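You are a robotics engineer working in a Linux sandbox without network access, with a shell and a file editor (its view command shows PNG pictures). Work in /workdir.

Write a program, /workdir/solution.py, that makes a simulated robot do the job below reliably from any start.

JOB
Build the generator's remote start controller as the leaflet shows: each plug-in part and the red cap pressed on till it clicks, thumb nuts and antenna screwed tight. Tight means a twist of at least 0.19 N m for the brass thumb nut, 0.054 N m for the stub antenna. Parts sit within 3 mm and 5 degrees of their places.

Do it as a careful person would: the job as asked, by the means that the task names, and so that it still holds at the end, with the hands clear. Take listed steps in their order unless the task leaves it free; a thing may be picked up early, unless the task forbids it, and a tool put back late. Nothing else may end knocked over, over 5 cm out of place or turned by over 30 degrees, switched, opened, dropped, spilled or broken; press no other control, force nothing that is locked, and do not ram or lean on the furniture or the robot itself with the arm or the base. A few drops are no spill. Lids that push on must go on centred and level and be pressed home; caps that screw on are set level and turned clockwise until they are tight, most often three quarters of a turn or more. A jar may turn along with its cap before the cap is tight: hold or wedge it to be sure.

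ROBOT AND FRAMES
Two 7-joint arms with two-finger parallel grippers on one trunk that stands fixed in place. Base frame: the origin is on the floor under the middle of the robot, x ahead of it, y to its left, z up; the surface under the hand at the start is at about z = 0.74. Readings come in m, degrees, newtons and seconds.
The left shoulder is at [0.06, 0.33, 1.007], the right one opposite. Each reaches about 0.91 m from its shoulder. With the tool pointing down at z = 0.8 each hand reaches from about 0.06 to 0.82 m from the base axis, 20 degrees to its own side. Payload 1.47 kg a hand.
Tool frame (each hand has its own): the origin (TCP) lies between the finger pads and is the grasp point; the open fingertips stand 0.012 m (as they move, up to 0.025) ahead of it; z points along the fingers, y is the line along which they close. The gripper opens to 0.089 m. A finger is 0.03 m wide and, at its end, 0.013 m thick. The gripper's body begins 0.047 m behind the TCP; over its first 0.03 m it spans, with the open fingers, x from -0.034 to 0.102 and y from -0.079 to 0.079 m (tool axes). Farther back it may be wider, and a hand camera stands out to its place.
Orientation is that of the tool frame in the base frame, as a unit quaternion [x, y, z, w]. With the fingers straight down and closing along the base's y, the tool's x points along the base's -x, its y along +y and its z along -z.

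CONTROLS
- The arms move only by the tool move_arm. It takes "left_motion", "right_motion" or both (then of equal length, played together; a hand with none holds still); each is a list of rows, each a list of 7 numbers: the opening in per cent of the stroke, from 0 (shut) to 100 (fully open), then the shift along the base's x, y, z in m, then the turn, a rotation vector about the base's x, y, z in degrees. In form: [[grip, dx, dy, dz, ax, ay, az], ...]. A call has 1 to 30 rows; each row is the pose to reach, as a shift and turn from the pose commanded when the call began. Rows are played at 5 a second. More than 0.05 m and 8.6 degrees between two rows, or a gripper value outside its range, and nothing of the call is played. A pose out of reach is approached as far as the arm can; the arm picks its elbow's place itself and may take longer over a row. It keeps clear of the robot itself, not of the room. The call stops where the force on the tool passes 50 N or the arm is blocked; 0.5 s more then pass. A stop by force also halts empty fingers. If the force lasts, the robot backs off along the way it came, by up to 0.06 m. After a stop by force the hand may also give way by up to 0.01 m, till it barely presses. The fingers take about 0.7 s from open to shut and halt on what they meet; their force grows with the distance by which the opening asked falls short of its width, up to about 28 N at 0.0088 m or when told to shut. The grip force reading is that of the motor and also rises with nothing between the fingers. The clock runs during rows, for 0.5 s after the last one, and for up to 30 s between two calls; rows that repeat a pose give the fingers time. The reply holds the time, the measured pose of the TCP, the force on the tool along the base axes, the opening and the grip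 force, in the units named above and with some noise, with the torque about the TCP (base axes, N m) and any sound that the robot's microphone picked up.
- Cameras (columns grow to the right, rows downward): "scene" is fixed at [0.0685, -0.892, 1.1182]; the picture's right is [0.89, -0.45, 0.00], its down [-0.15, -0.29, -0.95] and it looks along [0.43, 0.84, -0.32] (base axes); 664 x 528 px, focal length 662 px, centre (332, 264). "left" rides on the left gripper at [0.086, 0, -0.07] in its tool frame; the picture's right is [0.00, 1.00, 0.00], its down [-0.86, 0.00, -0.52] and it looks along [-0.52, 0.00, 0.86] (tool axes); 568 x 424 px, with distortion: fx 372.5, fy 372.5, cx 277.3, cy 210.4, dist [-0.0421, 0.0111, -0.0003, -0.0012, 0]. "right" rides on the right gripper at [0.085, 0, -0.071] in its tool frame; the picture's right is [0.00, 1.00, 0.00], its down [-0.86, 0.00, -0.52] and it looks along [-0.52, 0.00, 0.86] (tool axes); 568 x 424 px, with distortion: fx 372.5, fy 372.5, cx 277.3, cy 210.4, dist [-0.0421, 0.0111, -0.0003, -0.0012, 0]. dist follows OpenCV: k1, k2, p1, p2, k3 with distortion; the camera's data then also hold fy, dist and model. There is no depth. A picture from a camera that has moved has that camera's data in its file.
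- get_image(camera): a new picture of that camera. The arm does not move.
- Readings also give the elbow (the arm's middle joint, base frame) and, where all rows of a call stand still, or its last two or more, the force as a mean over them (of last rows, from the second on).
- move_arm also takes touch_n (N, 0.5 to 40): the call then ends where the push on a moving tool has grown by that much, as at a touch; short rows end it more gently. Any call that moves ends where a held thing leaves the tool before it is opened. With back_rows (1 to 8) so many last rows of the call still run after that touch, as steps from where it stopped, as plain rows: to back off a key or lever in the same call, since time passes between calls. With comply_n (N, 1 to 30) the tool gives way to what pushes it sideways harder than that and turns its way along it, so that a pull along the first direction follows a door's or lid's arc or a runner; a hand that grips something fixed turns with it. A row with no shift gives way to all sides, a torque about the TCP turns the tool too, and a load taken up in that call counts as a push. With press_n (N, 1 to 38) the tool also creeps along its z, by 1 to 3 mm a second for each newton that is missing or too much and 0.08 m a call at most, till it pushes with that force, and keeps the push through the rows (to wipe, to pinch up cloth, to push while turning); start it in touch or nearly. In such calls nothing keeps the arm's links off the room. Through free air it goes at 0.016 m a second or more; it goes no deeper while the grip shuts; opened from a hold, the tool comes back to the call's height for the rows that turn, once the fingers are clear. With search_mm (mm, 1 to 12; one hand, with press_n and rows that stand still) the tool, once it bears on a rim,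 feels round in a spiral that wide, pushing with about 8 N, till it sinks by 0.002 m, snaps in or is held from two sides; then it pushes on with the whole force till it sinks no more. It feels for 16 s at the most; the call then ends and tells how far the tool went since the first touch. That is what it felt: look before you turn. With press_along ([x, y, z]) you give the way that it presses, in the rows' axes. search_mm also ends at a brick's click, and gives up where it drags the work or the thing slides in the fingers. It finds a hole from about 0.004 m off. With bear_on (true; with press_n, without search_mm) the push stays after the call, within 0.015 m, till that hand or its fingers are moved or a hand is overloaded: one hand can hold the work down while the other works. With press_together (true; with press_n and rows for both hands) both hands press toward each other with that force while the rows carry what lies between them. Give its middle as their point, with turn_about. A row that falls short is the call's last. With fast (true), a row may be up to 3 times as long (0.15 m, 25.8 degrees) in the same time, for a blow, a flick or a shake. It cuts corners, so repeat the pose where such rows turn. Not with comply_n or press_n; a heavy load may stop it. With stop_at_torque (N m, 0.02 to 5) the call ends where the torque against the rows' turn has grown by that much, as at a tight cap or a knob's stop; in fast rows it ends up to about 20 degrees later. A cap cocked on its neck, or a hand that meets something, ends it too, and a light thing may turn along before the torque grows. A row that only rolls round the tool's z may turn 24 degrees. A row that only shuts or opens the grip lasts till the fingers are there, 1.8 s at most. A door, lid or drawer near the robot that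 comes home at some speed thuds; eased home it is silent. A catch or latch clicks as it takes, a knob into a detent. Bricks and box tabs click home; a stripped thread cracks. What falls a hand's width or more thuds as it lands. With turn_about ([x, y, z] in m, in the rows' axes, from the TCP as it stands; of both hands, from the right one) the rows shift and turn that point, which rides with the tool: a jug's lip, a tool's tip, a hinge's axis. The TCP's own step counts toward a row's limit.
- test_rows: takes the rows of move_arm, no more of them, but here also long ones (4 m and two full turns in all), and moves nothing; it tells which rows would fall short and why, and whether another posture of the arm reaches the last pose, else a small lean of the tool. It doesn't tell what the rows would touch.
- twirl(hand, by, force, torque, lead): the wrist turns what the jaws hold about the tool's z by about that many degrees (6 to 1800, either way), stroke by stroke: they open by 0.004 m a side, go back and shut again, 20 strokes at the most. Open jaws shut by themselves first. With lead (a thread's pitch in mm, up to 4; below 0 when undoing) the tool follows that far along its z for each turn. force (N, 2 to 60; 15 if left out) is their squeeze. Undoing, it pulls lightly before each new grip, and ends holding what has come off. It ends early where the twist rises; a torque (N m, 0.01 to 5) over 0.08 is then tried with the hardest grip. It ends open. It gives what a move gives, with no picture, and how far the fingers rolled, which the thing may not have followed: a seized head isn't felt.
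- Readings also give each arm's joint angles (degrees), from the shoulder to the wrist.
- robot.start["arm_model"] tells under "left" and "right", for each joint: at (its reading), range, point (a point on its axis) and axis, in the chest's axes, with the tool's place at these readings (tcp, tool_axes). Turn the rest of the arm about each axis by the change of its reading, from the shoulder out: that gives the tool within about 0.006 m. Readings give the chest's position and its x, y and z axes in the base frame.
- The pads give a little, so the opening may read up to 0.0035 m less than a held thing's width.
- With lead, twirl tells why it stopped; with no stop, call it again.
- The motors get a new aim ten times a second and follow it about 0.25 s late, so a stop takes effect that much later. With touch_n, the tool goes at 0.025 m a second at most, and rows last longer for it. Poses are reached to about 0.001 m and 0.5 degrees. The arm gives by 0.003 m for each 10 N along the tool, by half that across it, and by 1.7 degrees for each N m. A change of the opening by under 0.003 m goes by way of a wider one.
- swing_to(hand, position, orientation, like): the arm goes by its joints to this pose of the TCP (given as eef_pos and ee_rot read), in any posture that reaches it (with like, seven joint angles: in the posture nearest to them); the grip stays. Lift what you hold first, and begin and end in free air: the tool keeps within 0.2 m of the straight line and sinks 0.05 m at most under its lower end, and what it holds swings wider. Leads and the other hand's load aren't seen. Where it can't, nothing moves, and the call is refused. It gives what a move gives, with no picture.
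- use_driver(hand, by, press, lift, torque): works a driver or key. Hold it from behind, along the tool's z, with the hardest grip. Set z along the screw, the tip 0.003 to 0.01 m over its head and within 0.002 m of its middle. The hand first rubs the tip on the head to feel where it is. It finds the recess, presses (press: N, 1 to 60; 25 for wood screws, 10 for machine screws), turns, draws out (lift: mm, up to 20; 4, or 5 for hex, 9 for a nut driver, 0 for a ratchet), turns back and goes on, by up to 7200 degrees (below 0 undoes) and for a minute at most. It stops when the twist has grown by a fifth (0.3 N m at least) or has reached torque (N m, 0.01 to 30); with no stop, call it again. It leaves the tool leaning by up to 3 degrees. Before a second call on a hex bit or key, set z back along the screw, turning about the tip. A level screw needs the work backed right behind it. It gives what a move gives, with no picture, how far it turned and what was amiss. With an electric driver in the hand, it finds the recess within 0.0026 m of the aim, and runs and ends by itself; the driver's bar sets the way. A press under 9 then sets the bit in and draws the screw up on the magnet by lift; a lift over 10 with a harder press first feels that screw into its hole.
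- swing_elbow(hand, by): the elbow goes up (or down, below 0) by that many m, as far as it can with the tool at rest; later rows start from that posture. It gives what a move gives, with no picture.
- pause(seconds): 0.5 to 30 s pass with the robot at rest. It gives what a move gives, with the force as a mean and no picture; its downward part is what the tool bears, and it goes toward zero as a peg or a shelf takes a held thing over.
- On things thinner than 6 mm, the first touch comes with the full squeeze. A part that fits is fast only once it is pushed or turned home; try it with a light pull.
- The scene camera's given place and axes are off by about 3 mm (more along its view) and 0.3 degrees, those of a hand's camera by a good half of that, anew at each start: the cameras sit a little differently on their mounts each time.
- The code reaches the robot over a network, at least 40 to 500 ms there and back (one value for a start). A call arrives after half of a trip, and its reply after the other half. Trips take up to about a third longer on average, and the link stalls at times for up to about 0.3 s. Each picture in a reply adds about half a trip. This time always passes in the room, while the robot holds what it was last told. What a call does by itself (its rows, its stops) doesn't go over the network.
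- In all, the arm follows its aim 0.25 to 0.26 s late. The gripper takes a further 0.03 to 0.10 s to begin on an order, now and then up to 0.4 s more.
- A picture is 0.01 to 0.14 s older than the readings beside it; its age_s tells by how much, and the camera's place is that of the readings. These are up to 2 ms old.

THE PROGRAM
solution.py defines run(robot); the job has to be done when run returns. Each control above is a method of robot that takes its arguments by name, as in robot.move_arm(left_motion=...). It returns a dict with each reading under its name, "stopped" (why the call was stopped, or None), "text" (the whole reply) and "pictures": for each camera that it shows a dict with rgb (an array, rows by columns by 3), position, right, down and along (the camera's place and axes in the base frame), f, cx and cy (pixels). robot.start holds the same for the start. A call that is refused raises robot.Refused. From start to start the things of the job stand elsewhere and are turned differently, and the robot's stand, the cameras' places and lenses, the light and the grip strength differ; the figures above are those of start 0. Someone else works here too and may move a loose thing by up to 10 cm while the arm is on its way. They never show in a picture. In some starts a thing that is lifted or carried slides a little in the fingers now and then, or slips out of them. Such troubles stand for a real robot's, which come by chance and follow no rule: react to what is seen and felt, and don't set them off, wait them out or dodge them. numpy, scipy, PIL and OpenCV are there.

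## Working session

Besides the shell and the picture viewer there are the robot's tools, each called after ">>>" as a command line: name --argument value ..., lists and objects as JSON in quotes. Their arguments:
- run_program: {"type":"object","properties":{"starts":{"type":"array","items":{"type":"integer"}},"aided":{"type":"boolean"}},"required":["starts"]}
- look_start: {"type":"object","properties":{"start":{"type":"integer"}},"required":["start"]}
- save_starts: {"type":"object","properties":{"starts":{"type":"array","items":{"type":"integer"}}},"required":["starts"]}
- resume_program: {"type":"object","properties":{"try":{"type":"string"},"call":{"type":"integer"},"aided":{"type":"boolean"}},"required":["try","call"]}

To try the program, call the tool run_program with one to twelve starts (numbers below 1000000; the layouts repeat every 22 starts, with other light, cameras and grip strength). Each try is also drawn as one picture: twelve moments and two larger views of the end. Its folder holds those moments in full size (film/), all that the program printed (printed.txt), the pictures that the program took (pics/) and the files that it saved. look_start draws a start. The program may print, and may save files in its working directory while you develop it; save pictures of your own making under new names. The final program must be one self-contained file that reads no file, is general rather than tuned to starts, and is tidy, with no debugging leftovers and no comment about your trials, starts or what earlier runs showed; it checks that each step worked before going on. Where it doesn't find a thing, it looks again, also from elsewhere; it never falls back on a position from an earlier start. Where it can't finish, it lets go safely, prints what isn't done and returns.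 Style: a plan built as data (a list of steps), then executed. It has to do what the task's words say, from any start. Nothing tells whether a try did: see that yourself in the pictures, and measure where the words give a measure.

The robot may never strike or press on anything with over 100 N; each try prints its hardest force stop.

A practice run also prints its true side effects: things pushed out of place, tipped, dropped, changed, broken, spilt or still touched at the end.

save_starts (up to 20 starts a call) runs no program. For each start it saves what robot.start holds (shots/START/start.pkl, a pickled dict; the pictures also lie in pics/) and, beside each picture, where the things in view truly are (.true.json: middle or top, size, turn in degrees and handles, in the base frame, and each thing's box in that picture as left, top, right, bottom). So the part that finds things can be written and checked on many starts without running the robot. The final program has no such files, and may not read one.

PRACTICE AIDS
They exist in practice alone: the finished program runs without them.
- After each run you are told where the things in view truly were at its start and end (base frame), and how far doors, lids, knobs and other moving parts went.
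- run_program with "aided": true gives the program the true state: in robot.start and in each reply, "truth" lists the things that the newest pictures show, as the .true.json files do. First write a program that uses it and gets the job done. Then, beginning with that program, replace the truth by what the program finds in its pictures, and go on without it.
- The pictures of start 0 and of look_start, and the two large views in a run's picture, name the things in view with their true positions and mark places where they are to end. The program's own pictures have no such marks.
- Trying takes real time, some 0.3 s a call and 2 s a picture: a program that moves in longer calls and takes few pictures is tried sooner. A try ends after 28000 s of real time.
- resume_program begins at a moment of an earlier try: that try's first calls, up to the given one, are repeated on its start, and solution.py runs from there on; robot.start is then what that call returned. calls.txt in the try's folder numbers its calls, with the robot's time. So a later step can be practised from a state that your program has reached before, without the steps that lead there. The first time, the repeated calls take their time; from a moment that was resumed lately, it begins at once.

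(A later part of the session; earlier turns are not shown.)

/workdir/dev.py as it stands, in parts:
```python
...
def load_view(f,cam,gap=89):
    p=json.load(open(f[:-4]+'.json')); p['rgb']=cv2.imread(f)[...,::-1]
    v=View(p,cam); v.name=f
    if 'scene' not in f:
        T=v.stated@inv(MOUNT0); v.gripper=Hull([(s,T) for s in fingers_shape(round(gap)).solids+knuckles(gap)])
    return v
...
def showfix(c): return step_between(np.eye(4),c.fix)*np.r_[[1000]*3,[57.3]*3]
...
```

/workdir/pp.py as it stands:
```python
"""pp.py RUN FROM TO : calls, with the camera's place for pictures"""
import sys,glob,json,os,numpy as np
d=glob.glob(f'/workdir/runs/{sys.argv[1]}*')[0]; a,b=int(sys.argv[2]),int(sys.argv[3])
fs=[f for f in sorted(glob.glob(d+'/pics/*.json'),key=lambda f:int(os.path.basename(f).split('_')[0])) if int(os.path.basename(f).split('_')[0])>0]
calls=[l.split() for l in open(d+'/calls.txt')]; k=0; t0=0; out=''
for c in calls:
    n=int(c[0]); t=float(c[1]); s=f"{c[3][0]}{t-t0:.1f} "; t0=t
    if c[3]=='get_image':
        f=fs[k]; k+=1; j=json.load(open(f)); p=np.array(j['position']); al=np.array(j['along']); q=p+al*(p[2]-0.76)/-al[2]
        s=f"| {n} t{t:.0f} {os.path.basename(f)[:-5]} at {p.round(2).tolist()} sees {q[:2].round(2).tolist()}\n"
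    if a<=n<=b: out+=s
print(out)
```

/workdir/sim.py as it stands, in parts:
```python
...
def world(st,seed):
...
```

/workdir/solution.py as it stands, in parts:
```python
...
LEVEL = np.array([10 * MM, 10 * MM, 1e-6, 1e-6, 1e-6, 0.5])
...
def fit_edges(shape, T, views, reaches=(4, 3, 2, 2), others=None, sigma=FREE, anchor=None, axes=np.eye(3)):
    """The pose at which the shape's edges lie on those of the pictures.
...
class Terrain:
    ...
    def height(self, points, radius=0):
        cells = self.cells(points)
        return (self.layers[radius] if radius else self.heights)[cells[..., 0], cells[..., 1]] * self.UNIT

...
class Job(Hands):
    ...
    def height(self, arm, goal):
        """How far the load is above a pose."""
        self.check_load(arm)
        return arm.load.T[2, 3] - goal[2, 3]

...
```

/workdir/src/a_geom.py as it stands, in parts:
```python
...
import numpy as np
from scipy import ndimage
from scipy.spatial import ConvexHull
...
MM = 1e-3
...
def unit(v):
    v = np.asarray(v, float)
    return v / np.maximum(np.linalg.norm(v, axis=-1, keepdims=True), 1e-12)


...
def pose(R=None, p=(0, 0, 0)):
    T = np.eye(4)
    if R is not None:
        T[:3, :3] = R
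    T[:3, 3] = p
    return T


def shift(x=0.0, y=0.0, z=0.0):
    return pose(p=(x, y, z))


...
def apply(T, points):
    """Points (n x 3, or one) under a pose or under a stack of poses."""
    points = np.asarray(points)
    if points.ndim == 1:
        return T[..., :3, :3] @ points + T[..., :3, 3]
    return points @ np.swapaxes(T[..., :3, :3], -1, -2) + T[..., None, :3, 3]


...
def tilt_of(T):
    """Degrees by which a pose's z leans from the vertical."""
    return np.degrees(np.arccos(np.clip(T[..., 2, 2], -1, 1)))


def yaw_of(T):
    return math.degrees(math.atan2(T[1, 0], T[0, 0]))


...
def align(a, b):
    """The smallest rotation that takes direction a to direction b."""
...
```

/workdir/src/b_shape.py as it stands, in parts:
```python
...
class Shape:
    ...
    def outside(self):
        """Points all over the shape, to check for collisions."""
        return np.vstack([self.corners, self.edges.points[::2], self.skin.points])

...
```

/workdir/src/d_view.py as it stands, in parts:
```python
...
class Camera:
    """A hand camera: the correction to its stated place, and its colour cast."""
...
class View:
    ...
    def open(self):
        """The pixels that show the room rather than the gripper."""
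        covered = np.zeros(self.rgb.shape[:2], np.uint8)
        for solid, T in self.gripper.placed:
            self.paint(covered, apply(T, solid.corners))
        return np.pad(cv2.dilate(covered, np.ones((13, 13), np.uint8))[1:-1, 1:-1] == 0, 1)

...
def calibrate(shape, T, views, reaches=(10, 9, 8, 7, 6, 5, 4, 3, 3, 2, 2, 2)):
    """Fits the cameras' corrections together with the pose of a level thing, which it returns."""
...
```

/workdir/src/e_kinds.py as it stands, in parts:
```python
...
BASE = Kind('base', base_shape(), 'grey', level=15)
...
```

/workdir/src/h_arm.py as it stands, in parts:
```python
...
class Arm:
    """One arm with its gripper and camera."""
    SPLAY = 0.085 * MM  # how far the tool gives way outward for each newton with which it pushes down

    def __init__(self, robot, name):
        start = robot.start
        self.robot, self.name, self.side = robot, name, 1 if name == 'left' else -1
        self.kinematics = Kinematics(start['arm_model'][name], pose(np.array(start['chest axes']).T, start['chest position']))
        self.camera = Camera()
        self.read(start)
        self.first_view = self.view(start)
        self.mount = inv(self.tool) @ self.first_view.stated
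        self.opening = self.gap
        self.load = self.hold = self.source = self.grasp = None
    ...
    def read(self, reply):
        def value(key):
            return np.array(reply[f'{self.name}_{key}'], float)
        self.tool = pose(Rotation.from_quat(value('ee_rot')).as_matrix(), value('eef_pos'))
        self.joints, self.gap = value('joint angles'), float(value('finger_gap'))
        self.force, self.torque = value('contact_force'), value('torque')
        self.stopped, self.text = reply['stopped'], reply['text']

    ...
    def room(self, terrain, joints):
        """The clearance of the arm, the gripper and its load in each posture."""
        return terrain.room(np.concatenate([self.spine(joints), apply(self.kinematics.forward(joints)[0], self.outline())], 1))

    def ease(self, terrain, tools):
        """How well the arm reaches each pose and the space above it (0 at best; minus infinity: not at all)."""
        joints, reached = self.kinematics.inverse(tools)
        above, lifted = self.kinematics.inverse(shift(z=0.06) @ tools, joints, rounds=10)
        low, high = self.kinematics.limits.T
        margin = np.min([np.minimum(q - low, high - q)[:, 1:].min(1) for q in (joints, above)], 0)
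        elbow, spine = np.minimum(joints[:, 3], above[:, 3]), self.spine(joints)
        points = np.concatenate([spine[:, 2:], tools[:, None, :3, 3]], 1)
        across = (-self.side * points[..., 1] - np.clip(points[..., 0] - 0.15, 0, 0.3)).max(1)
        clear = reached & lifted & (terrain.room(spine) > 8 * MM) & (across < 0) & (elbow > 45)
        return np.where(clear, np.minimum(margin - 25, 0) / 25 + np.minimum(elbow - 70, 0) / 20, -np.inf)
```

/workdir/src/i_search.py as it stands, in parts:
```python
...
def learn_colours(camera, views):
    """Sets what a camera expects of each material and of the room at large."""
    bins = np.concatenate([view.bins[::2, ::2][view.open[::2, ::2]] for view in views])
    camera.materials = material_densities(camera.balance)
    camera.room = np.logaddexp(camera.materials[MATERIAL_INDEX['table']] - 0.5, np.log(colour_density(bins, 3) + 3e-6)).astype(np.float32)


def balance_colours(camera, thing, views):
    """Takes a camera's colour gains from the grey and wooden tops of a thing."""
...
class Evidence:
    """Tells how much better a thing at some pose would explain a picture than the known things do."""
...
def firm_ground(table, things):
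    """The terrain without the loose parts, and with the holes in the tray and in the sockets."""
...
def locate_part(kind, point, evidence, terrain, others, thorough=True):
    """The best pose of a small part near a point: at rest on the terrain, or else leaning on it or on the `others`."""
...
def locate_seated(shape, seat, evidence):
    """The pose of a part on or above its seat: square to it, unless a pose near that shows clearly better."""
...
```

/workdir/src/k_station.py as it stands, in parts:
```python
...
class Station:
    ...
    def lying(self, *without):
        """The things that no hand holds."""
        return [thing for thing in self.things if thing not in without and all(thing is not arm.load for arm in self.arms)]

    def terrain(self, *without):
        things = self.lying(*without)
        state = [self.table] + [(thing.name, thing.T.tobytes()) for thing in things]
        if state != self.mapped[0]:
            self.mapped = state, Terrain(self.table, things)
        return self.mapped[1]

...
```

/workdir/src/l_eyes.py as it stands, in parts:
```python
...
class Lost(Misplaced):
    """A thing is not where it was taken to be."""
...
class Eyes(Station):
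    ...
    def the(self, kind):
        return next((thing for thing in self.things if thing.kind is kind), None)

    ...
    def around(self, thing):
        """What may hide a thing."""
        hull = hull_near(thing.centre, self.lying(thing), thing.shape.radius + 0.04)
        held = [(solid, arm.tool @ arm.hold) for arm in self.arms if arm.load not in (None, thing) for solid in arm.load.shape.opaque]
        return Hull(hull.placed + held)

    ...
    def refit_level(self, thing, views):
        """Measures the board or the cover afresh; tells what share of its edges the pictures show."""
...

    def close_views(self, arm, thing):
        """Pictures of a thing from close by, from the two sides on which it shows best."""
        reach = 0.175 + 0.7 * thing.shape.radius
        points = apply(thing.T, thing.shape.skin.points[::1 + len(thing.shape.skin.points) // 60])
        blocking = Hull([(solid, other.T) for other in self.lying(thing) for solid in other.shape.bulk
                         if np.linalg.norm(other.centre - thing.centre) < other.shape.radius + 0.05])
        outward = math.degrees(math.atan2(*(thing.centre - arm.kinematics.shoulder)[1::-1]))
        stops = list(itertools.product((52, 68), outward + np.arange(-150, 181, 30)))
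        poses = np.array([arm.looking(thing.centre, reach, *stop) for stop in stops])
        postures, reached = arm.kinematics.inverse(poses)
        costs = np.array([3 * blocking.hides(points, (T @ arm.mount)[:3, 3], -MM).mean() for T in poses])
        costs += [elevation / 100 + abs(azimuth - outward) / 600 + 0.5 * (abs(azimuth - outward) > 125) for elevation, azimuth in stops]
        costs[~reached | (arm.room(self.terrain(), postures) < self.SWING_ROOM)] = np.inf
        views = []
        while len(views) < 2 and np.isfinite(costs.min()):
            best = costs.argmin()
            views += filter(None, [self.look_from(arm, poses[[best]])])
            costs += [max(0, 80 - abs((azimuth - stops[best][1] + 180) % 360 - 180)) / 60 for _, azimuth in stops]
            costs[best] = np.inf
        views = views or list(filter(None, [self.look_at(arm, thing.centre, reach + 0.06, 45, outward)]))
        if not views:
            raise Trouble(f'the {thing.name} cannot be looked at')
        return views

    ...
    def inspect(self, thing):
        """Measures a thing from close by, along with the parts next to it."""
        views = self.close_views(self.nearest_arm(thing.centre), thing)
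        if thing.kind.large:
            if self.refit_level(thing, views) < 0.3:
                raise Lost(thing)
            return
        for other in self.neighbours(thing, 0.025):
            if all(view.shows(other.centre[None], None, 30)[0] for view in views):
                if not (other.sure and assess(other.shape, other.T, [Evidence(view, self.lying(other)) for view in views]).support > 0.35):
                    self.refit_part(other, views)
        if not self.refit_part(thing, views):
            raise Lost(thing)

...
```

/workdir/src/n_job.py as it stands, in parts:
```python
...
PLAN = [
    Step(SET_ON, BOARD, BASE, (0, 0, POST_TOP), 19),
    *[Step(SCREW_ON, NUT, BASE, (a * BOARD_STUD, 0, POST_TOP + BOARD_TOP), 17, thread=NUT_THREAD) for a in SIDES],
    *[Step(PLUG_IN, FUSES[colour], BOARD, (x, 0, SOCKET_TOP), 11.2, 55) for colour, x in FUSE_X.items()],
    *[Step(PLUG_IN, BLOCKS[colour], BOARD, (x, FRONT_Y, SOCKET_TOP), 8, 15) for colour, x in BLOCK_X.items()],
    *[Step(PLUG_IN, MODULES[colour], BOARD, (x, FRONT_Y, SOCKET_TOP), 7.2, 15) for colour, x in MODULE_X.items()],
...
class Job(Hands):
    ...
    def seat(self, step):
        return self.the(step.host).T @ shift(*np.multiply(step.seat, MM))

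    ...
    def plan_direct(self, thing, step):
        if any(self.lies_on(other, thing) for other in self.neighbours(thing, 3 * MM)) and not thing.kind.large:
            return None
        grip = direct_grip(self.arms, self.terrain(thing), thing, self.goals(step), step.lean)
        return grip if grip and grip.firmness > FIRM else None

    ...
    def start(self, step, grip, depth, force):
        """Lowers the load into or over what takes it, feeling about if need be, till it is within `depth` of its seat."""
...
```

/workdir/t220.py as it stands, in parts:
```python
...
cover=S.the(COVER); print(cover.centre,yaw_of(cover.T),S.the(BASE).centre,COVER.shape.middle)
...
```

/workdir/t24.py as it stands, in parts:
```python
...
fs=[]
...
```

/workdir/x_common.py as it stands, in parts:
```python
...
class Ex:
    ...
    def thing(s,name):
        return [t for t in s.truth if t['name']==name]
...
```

View /tmp/a224.png

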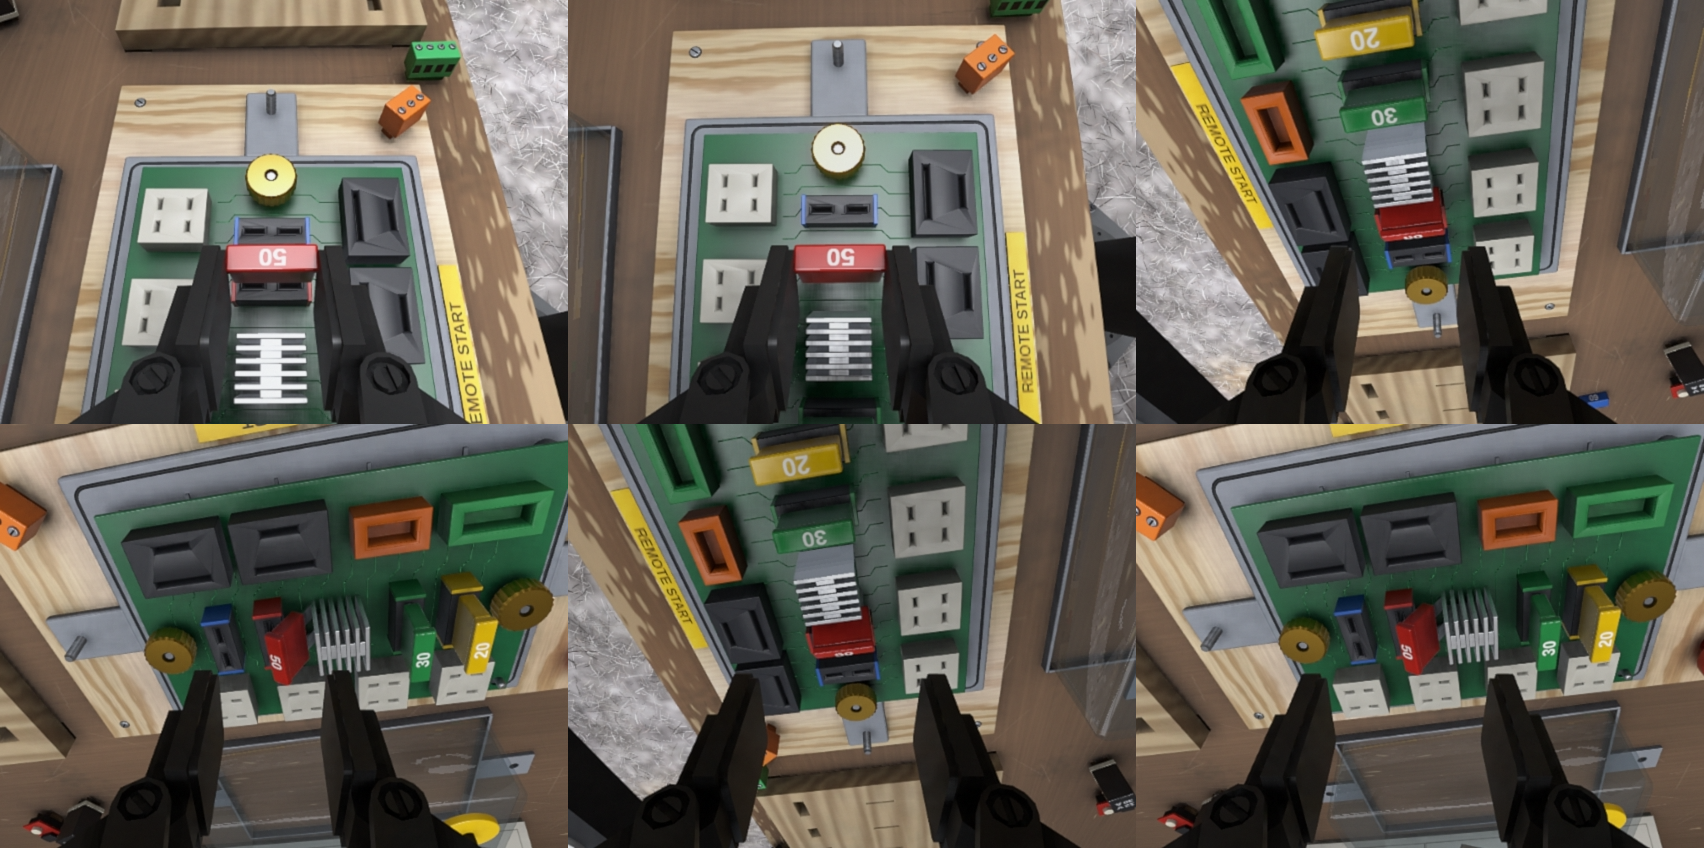

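```bash
cd /workdir; nproc; free -g | head -2; cp -r src keep/src_batch4; cat head.txt | head -40; sed -n '/^def locate_part/,/^def /p;/^def assess/,/^def /p;/^def firm_ground/,/^def /p' src/*.py; cat src/f_terrain.py; grep -n "^class Thing" -A28 src/*.py | cut -d- -f3-
python3 - <<'E'
import re
p='src/h_arm.py'; s=open(p).read()
s=s.replace("""        clear = reached & lifted & (terrain.room(spine) > 8 * MM) & (across < 0) & (elbow > 45)
""","""        cramped = (np.maximum(np.abs(joints), np.abs(above))[:, 3:5] > self.CRAMPED).any(1)
        clear = reached & lifted & (terrain.room(spine) > 8 * MM) & (across < 0) & (elbow > 45) & ~cramped
""")
s=s.replace("""it pushes down

    def __init__""","""it pushes down
    CRAMPED = 168, 125  # degrees of the elbow's fold and the forearm's turn beyond which the arm gets in its own way

    def __init__""")
open(p,'w').write(s)
E
cat > t224.py <<'E'
import sys; sys.argv=sys.argv[:1]
exec(open('sim.py').read().split("for a in sys.argv[1:]")[0])
S=world(4,0); S.count=0; S.notes=S.left.notes=S.right.notes=[]
cam=Camera(); fs=sorted(glob.glob('runs/041_start224/pics/*left.png'),key=lambda f:int(os.path.basename(f).split('_')[0]))
first=[load_view(f,cam) for f in fs[1:14]]; learn_colours(cam,first)
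base=S.the(BASE); base.T=calibrate(base.shape,base.T,first[-6:]); print(showfix(cam))
balance_colours(cam,base,first[-6:]); learn_colours(cam,first)
P=[]
for k,step in enumerate(PLAN[:6]):
    t=[t for t in S.things if t.kind is step.kind and not t.fitted][0]; t.T=S.seat(step); t.fitted=t.sure=True; P.append(t)
def V(*ns): return [load_view(f'runs/041_start224/pics/{n}_left.png',cam,50) for n in ns]
S.refit_level(P[0],V(513,516)); 
for t,step in zip(P[3:],PLAN[3:6]): t.T=S.seat(step)
for ns in ((513,516),(529,532)):
  for t in P[3:]:
    ev=[Evidence(v,S.lying(t)) for v in V(*ns)]
    f=locate_seated(t.shape,t.T,ev); g=locate_part(t.kind,apply(t.T,t.kind.key_point),ev,firm_ground(S.table,S.lying()),S.around(t))
    for x in (f,g): print(ns,t.name,'sup %.2f odds %.2f merit %.0f area %.0f'%(x.support,x.odds,x.merit,x.area),(x.T[:3,3]-t.T[:3,3])*1e3,round(tilt_of(x.T)),apply(x.T,t.shape.middle))
E
timeout 100 python3 t224.py; timeout 60 python3 t219.py | tail -22 | head -12
```

```text
2
               total        used        free      shared  buff/cache   available
Mem:               3           0           3           0           0           3
"""Builds the generator's remote start controller.

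The things on the table are found by fitting models of them to the hand cameras' pictures. Then the steps of PLAN (at the
end of this file) are carried out in their order; each is checked, and tried again after any trouble.
"""
def assess(shape, T, evidence):
    """How well a pose explains the pictures: in all, by colours, and by the share of its edges that show."""
    odds, area = sum(e.colours(shape, T[None]) for e in evidence)[:, 0]
    found, total = sum(e.edges(shape, T[None], 1) for e in evidence)[:, 0]
    return SimpleNamespace(T=T, merit=full_merit(evidence, shape, T[None], 1)[0], odds=odds / (area + 100), area=area, support=found / (total + 10))


def plausible(fit, support=0.25):
def firm_ground(table, things):
    """The terrain without the loose parts, and with the holes in the tray and in the sockets."""
    terrain = Terrain(table, [thing for thing in things if thing.fitted or thing.kind.large and thing.kind is not LEAFLET])
    for thing in things:
        if thing.kind in (TRAY, BOARD):
            terrain.hollow([apply(thing.T, s.corners) for s in thing.shape.solids if s.material in ('slot', 'hole')], 11 * MM)
    return terrain


def locate_part(kind, point, evidence, terrain, others, thorough=True):
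def locate_part(kind, point, evidence, terrain, others, thorough=True):
    """The best pose of a small part near a point: at rest on the terrain, or else leaning on it or on the `others`."""
    shape, views = kind.shape, [e.view for e in evidence]
    feet = np.vstack([shape.corners, shape.edges.points[::8]])

    def settle(poses, floating=False):
        points, middles = apply(poses, feet), apply(poses, shape.middle)[:, None]
        sink = (terrain.height(points - 1.5 * MM * unit(points - middles)) - points[..., 2]).max(1)
        poses[:, 2, 3] += np.maximum(sink - 2 * MM, 0) if floating else sink
        return poses

    def placed(orientations, points):
        return np.array([shift(*point) @ T @ shift(*-kind.key_point) for T in orientations for point in points])

    def search(poses, count, spread, floating):
        scores = full_merit(evidence, shape, settle(poses, floating), 3)
        for blur, size, kept, apart in ((3, 1, count, 0.4), (1, 0.3, count // 2, 0.15)):
            poses, scores = climb(shape, distinct(kind, poses, scores, kept, apart), lambda trials: full_merit(evidence, shape, trials, blur),
                                  size * spread, lambda trials: settle(trials, floating), 10 if floating else 6)
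        poses = [*distinct(kind, poses, scores, 3, 0.1)]
        poses += [fit_edges(shape, T, views, (2, 2, 2), others, NEAR if floating else RESTING) for T in poses]
        return max((assess(shape, T, evidence) for T in poses), key=lambda fit: fit.merit)

    yaws = [turn(Z, yaw) for yaw in range(0, 360, 15)]
    resting = [yaw @ rest for rest in kind.rests for yaw in (yaws[:1] if kind.round and abs(rest[2, 2]) > 0.99 else yaws)]
    offsets = [0 * X] + [radius * MM * heading(a) for radius, count in ((5, 6), (10, 10))[:1 + thorough] for a in np.arange(count) * 360 / count]
    at_rest = search(placed(resting, point + offsets), 24 if thorough else 10, np.r_[3 * MM, 3 * MM, 0, 0, 0, 0.15], False)
    if not thorough:
        return at_rest
    any_way, leaning = [pose(R) for R in Rotation.random(2000, 0).as_matrix()], at_rest
    for _ in range(2):
        poses = np.vstack([placed(any_way, [apply(leaning.T, kind.key_point)]), [leaning.T]])
        leaning = search(poses, 24, np.r_[[2.5 * MM] * 3, [0.15] * 3], True)
    props = others.depth(apply(leaning.T, feet)) > -3 * MM
    doubt = 0.25 if props.any() else 0.7
    return leaning if leaning.merit - doubt * leaning.area > at_rest.merit else at_rest


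def locate_held(shape, T, evidence, closing, upward):

# ---------------------------------------------------------------- what stands on the table

class Thing:
    """A thing of some kind at a pose."""

    def __init__(self, kind, T):
        self.kind, self.name, self.shape, self.T = kind, kind.name, kind.shape, T
        self.fitted = self.sure = False
        self.stays, self.slides, self.bumps = [], 0, 0
        self.raised = None

    @property
    def centre(self):
        return apply(self.T, self.shape.middle)

    @property
    def laid_out(self):
        """Whether it lies on the free spot where it was last put."""
        return bool(self.stays) and np.linalg.norm(self.centre - self.stays[-1]) < 0.03

    def become(self, kind):
        """Turns out to be of another kind, in the same place."""
        self.__init__(kind, self.T @ shift(*(self.shape.middle - kind.shape.middle)))

    def relief(self):
        """The thing's top over the terrain's grid: its first cell and the heights."""
        if self.raised is None or self.raised[0] is not self.T:
            corners = Terrain.cells(apply(self.T, self.shape.corners))
            first = corners.min(0)
            tops = np.zeros(corners.max(0) - first + 1)
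            for solid in self.shape.bulk:
                cells = Terrain.cells(apply(self.T, solid.corners))
                (i0, j0), (i1, j1) = cells.min(0), cells.max(0) + 1
                x, y = Terrain.ORIGIN[0] + MM * np.arange(i0, i1)[:, None], Terrain.ORIGIN[1] + MM * np.arange(j0, j1)
                normals = solid.normals @ self.T[:3, :3].T
                top, bottom = np.inf, -np.inf
                for n, offset in zip(normals, solid.offsets + normals @ self.T[:3, 3]):
                    z = (offset + 0.3 * MM * np.hypot(n[0], n[1]) - n[0] * x - n[1] * y) / (n[2] if abs(n[2]) > 1e-6 else 1e-6)
                    top, bottom = (np.minimum(top, z), bottom) if n[2] >= -1e-6 else (top, np.maximum(bottom, z))
                part = tops[i0 - first[0]:i1 - first[0], j0 - first[1]:j1 - first[1]]
                np.maximum(part, np.where(top >= bottom, top, 0), out=part)
            self.raised = self.T, first, np.round(tops / Terrain.UNIT).astype(np.int16)
        return self.raised[1:]


class Terrain:
    """The height of the table and the things on it, on a 1 mm grid, widened by several radii."""
    ORIGIN, SIZE, UNIT = np.array([0.0, -0.85]), np.array([1200, 1700]), 0.1 * MM
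    RADII = (1, 2, 3, 5, 8, 14, 22)

    def __init__(self, table, things):
        self.table, self.heights = table, np.full(self.SIZE, round(table / self.UNIT), np.int16)
        for thing in things:
            (i, j), tops = thing.relief()
            part = self.heights[i:i + tops.shape[0], j:j + tops.shape[1]]
            np.maximum(part, tops, out=part)

    def hollow(self, outlines, depth):
        """Sinks holes with some outlines, which lie on one level, where nothing covers them."""
        holes = np.zeros(self.SIZE, np.uint8)
        for outline in outlines:
            cv2.fillConvexPoly(holes, cv2.convexHull(self.cells(outline)[:, ::-1].astype(np.int32)), 1)
        bare = np.abs(self.heights - round(outlines[0][0, 2] / self.UNIT)) < MM / self.UNIT
        self.heights[bare & (cv2.dilate(holes, np.ones((5, 5), np.uint8)) > 0)] -= round(depth / self.UNIT)

    def layers(self):
        heights, layers = self.heights, {0: self.heights}
        for radius in range(1, self.RADII[-1] + 1):
            heights = cv2.dilate(heights, cv2.getStructuringElement(cv2.MORPH_CROSS if radius % 2 else cv2.MORPH_RECT, (3, 3)))
            if radius in self.RADII:
                layers[radius] = heights
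        return layers

    @classmethod
    def cells(cls, points):
        return np.clip(((points[..., :2] - cls.ORIGIN) / MM + 0.5).astype(int), 0, cls.SIZE - 1)

    def height(self, points, radius=0):
        cells = self.cells(points)
        return (self.layers[radius] if radius else self.heights)[cells[..., 0], cells[..., 1]] * self.UNIT

    def room(self, points, steep=1.0, radii=(0, 5, 8, 14, 22)):
        """The clearance of each set of points (sets x points x 3). Room below them counts `steep` times."""
        cells = self.cells(points) @ (self.SIZE[1], 1)
        room = np.full(points.shape[:-2], -np.inf)
        for radius in radii:
            above = (points[..., 2] - self.layers[radius].ravel()[cells] * self.UNIT).min(-1)
            room = np.maximum(room, np.minimum(radius * MM, steep * above))
        return room


class BareFloor(Terrain):
    """The plane z = 0."""
    SIZE = np.array([1, 1])


FLOOR = BareFloor(0.0, [])
src/f_terrain.py:4:class Thing:
    """A thing of some kind at a pose."""

    def __init__(self, kind, T):
        self.kind, self.name, self.shape, self.T = kind, kind.name, kind.shape, T
        self.fitted = self.sure = False
        self.stays, self.slides, self.bumps = [], 0, 0
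        self.raised = None

    @property
    def centre(self):
        return apply(self.T, self.shape.middle)

    @property
    def laid_out(self):
        """Whether it lies on the free spot where it was last put."""
        return bool(self.stays) and np.linalg.norm(self.centre - self.stays[-1]) < 0.03

    def become(self, kind):
        """Turns out to be of another kind, in the same place."""
        self.__init__(kind, self.T @ shift(*(self.shape.middle - kind.shape.middle)))

    def relief(self):
        """The thing's top over the terrain's grid: its first cell and the heights."""
        if self.raised is None or self.raised[0] is not self.T:
            corners = Terrain.cells(apply(self.T, self.shape.corners))
            first = corners.min(0)
            tops = np.zeros(corners.max(0) - first + 1)
            for solid in self.shape.bulk:
[ 1.372 -0.338  1.59  -0.114  0.236 -0.118]
[[-0.    -0.249 -0.968  0.334]
 [ 0.    -0.968  0.249 -0.334]
 [-1.     0.     0.     0.751]
 [ 0.     0.     0.     1.   ]]
right 9.999999999999886 1.0779215940088882 0.006
[[ 0.954 -0.249 -0.168  0.322]
 [-0.245 -0.968  0.043 -0.33 ]
 [-0.174 -0.    -0.985  0.78 ]
 [ 0.     0.     0.     1.   ]]
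now [-33.703 -27.307  34.884 158.599  18.052  55.172 165.172] 
to [[-33.635 -20.985  34.139 160.175  18.29   48.946  -1.309]] [ True] 
limits [[-175. -116. -175.   -3. -175.  -95. -175.]Traceback (most recent call last):
  File "/workdir/t224.py", line 7, in <module>
    balance_colours(cam,base,first[-6:]); learn_colours(cam,first)
    ~~~~~~~~~~~~~~~^^^^^^^^^^^^^^^^^^^^^
  File "/workdir/src/i_search.py", line 57, in balance_colours
    rgb = sample(view.rgb, view.project(points[view.shows(points)])[None])[0].astype(float)
          ~~~~~~^^^^^^^^^^^^^^^^^^^^^^^^^^^^^^^^^^^^^^^^^^^^^^^^^^^^^^^^^^
  File "/workdir/src/d_view.py", line 107, in sample
    return cv2.remap(image, uv.astype(np.float32), None, cv2.INTER_LINEAR, borderValue=border)
           ~~~~~~~~~^^^^^^^^^^^^^^^^^^^^^^^^^^^^^^^^^^^^^^^^^^^^^^^^^^^^^^^^^^^^^^^^^^^^^^^^^^
cv2.error: OpenCV(4.12.0) /io/opencv/modules/imgproc/src/imgwarp.cpp:1703: error: (-215:Assertion failed) !_map1.empty() in function 'remap'
```

```bash
cd /workdir; (timeout 900 python3 sim.py 21 0 4 > /tmp/sim_a.txt 2>&1 &); head -30 solution.py | grep import
python3 - <<'E'
p='src/l_eyes.py'; s=open(p).read()
s=s.replace('''    def close_views(self, arm, thing):''','''    def refit_propped(self, thing, views):
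        """The same for one that has come down with its rim on something else; its pose is kept unless that shows better."""
        laid, support, ground = thing.T, self.support(thing, thing.T, views), self.terrain(thing)
        for offset in (0 * X, X, -X, Y, -Y):
            T = shift(*7 * MM * offset) @ laid
            for reaches in ((8, 6, 4), (4, 3, 2, 2)):
                T = fit_edges(thing.shape, propped(thing.shape, T, ground), views, reaches, self.around(thing), LEVEL)
            if tilt_of(T) < 30 and self.support(thing, T, views) > support:
                thing.T, support = T, self.support(thing, T, views)
        return support

    def close_views(self, arm, thing):''')
s=s.replace('''            if self.refit_level(thing, views) < 0.3:
                raise Lost(thing)
            return
''','''            support = self.refit_level(thing, views)
            if thing.T[2, 3] < self.table + 12 * MM and tilt_of(propped(thing.shape, thing.T, self.terrain(thing))) > 2:
                support = self.refit_propped(thing, views)
            if support < 0.3:
                raise Lost(thing)
            return
''')
open(p,'w').write(s)
p='src/i_search.py'; s=open(p).read()
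s=s.replace('''def firm_ground(table, things):''','''def propped(shape, T, terrain):
    """The pose near T at which a wide thing's underside comes to rest on the terrain."""
    feet = shape.outside[shape.outside[:, 2] < shape.low[2] + MM]
    points, foot = apply(T, feet), np.r_[shape.middle[:2], shape.low[2]]
    middle = apply(T, foot)
    slopes = np.c_[points[:, :2] - middle[:2], np.ones(len(feet))]
    *slope, height = optimize.linprog([0, 0, 1], -slopes, -terrain.height(points), bounds=(None, None)).x
    R = align(T[:3, 2], unit(np.r_[-np.array(slope), 1])) @ T[:3, :3]
    return pose(R, np.r_[middle[:2], height]) @ shift(*-foot)


def firm_ground(table, things):''')
open(p,'w').write(s)
E
grep -n "scipy" src/*.py head.txt; grep -n "^def align" -A6 src/a_geom.py; grep -n "self.low\|self.outside\|def outside" src/b_shape.py
sed -i 's/^from scipy import ndimage$/from scipy import ndimage, optimize/' src/a_geom.py
python3 pp.py 041_start224 40 72 | cut -c1-120; python3 pp.py 041_start220 40 72 | cut -c1-120
```

```text
import collections
import contextlib
import functools
import itertools
import math
import re
from types import SimpleNamespace
import cv2
import numpy as np
from scipy import ndimage
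from scipy.spatial import ConvexHull
from scipy.spatial.transform import Rotation
src/a_geom.py:11:from scipy import ndimage
src/a_geom.py:12:from scipy.spatial import ConvexHull
src/a_geom.py:13:from scipy.spatial.transform import Rotation
105:def align(a, b):
106-    """The smallest rotation that takes direction a to direction b."""
107-    a, b = unit(a), unit(b)
108-    axis = np.cross(a, b)
109-    if np.linalg.norm(axis) < 1e-8:
110-        axis = np.cross(a, X if abs(a[0]) < 0.9 else Y)
111-    return rot(axis, math.degrees(math.acos(np.clip(a @ b, -1, 1))))
117:        self.low, self.high = self.corners.min(0), self.corners.max(0)
118:        self.middle = (self.low + self.high) / 2
189:    def outside(self):
m0.8 | 41 t75 050_left at [0.3, 0.24, 1.06] sees [0.46, 0.2]
s7.4 m0.8 | 44 t84 054_left at [0.52, 0.2, 1.06] sees [0.69, 0.2]
s7.3 m0.9 | 47 t92 058_left at [0.52, 0.46, 1.06] sees [0.68, 0.42]
s2.2 m0.9 | 50 t95 061_left at [0.3, 0.42, 1.06] sees [0.46, 0.42]
s2.5 m0.8 | 53 t98 065_left at [0.49, 0.54, 1.05] sees [0.49, 0.36]
s2.0 m0.8 | 56 t101 068_left at [0.63, 0.48, 1.03] sees [0.69, 0.3]
s2.2 m0.9 | 59 t105 072_left at [0.58, 0.12, 1.0] sees [0.66, 0.0]
s6.6 m0.9 | 62 t112 076_left at [0.33, 0.0, 0.96] sees [0.5, 0.0]
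s5.8 m0.8 | 65 t119 080_left at [0.49, 0.17, 0.95] sees [0.49, -0.0]
s2.0 m0.8 | 68 t122 083_left at [0.6, 0.03, 1.0] sees [0.49, 0.0]
s3.9 m0.9 | 71 t127 087_left at [0.41, -0.1, 1.0] sees [0.5, 0.0]
s34.4 
s2.6 s2.0 m0.8 | 43 t76 053_left at [0.3, 0.29, 1.06] sees [0.45, 0.25]
s7.4 m0.8 | 46 t84 057_left at [0.52, 0.25, 1.06] sees [0.69, 0.25]
s7.3 m0.8 | 49 t92 061_left at [0.52, 0.52, 1.06] sees [0.69, 0.47]
s2.1 m0.9 | 52 t95 064_left at [0.3, 0.47, 1.06] sees [0.46, 0.47]
s2.5 m0.9 | 55 t99 068_left at [0.49, 0.59, 1.05] sees [0.49, 0.41]
s1.9 m0.8 | 58 t102 071_left at [0.63, 0.53, 1.03] sees [0.69, 0.35]
s2.7 m1.6 | 61 t106 075_left at [0.58, 0.17, 1.0] sees [0.65, 0.05]
s6.7 m0.9 | 64 t114 079_left at [0.33, 0.05, 0.96] sees [0.5, 0.05]
s5.8 m0.9 | 67 t121 083_left at [0.49, 0.22, 0.95] sees [0.5, 0.05]
s2.0 m0.8 | 70 t124 086_left at [0.6, 0.08, 1.0] sees [0.49, 0.05]
s3.9 m0.8 
```

```bash
cd /workdir; python3 - <<'E'
s=open('t224.py').read()
s=s.replace("first[-6:]","close").replace("base=S.the(BASE);","close=[load_view(f'runs/041_start224/pics/{n}_left.png',cam) for n in ('076','080','083','087')]; base=S.the(BASE);")
open('t224.py','w').write(s)
s=open('t220.py').read()
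s=s.replace("first[-6:]","close").replace("base=S.the(BASE);","close=[load_view(f,cam) for f in fs if 79<=int(os.path.basename(f).split('_')[0])<=91]; base=S.the(BASE);")
s=s.split("for ns in")[0]+'''found=cover.T
for ns in ((959,962),(1018,1021),(1069,1072)):
    v=V(*ns); S.close_views=lambda *a:v; t0=time.time()
    S.inspect(cover); print(ns,round(S.support(cover,cover.T,v),2),cover.centre,round(tilt_of(cover.T),1),round(yaw_of(cover.T),1),time.time()-t0)
g=S.plan_direct(cover,PLAN[15]); print(g.arm.name,g.width,g.firmness,g.slack,g.start@g.pose)
cover.T=T0; v=V(929,932); S.inspect(cover); print('level',S.support(cover,cover.T,v),cover.centre,tilt_of(cover.T))
'''
open('t220.py','w').write(s)
E
timeout 100 python3 t220.py; timeout 100 python3 t224.py
```

```text
[0.725 0.062 0.783] -86.82946269146613 [0.495 0.05  0.76 ] [0.    0.    0.045]
[-0.589 -2.906  2.275 -0.091  0.186  0.155]
level cover as at first 0.5432704649399963 [0.724 0.063 0.783]
found [0.655 0.069 0.785] 90.92743319601078
(959, 962) 0.31 [0.655 0.069 0.785] 0.0 90.9 0.088226318359375
(1018, 1021) 0.29 [0.655 0.069 0.785] 0.0 90.9 0.09731936454772949
(1069, 1072) 0.3 [0.655 0.069 0.785] 0.0 90.9 0.06901144981384277
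left 0.016 1.141944946103001 0.006 [[-0.016  1.    -0.     0.655]
 [ 1.     0.016 -0.     0.069]
 [-0.    -0.    -1.     0.837]
 [ 0.     0.     0.     1.   ]]
level 0.5432704649399963 [0.724 0.063 0.783] 2.2588727439225506e-06
[ 1.636 -0.377  1.597 -0.122  0.177 -0.023]
(513, 516) yellow blade fuse sup 0.49 odds 1.09 merit 2120 area 765 [0. 0. 1.] 0 [0.496 0.059 0.788]
(513, 516) yellow blade fuse sup 0.24 odds 0.71 merit 601 area 741 [ 0.708 13.208  9.475] 41 [0.497 0.068 0.796]
(513, 516) green blade fuse sup 0.33 odds 0.61 merit 1001 area 853 [0.  0.  2.5] 0 [0.496 0.034 0.79 ]
(513, 516) green blade fuse sup 0.14 odds -0.09 merit -726 area 760 [ -0.592 -13.221   7.567] 180 [0.495 0.02  0.785]
(513, 516) red blade fuse sup 0.31 odds 1.88 merit 2503 area 1039 [ 1.846  5.604 -2.175] 4 [ 0.497 -0.027  0.785]
(513, 516) red blade fuse sup 0.23 odds 2.63 merit 2598 area 911 [ 3.16  12.982 -2.441] 11 [ 0.498 -0.02   0.785]
(529, 532) yellow blade fuse sup 0.49 odds 1.28 merit 2263 area 765 [0.  0.  1.5] 0 [0.496 0.059 0.789]
(529, 532) yellow blade fuse sup 0.31 odds 0.52 merit 534 area 500 [30.26  18.478 -1.233] 72 [0.522 0.075 0.783]
(529, 532) green blade fuse sup 0.40 odds 0.41 merit 1137 area 853 [0.  0.  2.5] 0 [0.496 0.034 0.79 ]
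(529, 532) green blade fuse sup 0.20 odds -0.16 merit -540 area 908 [ 0.471  0.568 43.167] 180 [0.496 0.034 0.82 ]
(529, 532) red blade fuse sup 0.28 odds 2.28 merit 2444 area 908 [ 1.29   3.978 -7.153] 2 [ 0.497 -0.029  0.78 ]
(529, 532) red blade fuse sup 0.27 odds 2.20 merit 2437 area 935 [ 3.214 13.504 -1.257] 13 [ 0.498 -0.02   0.786]
```

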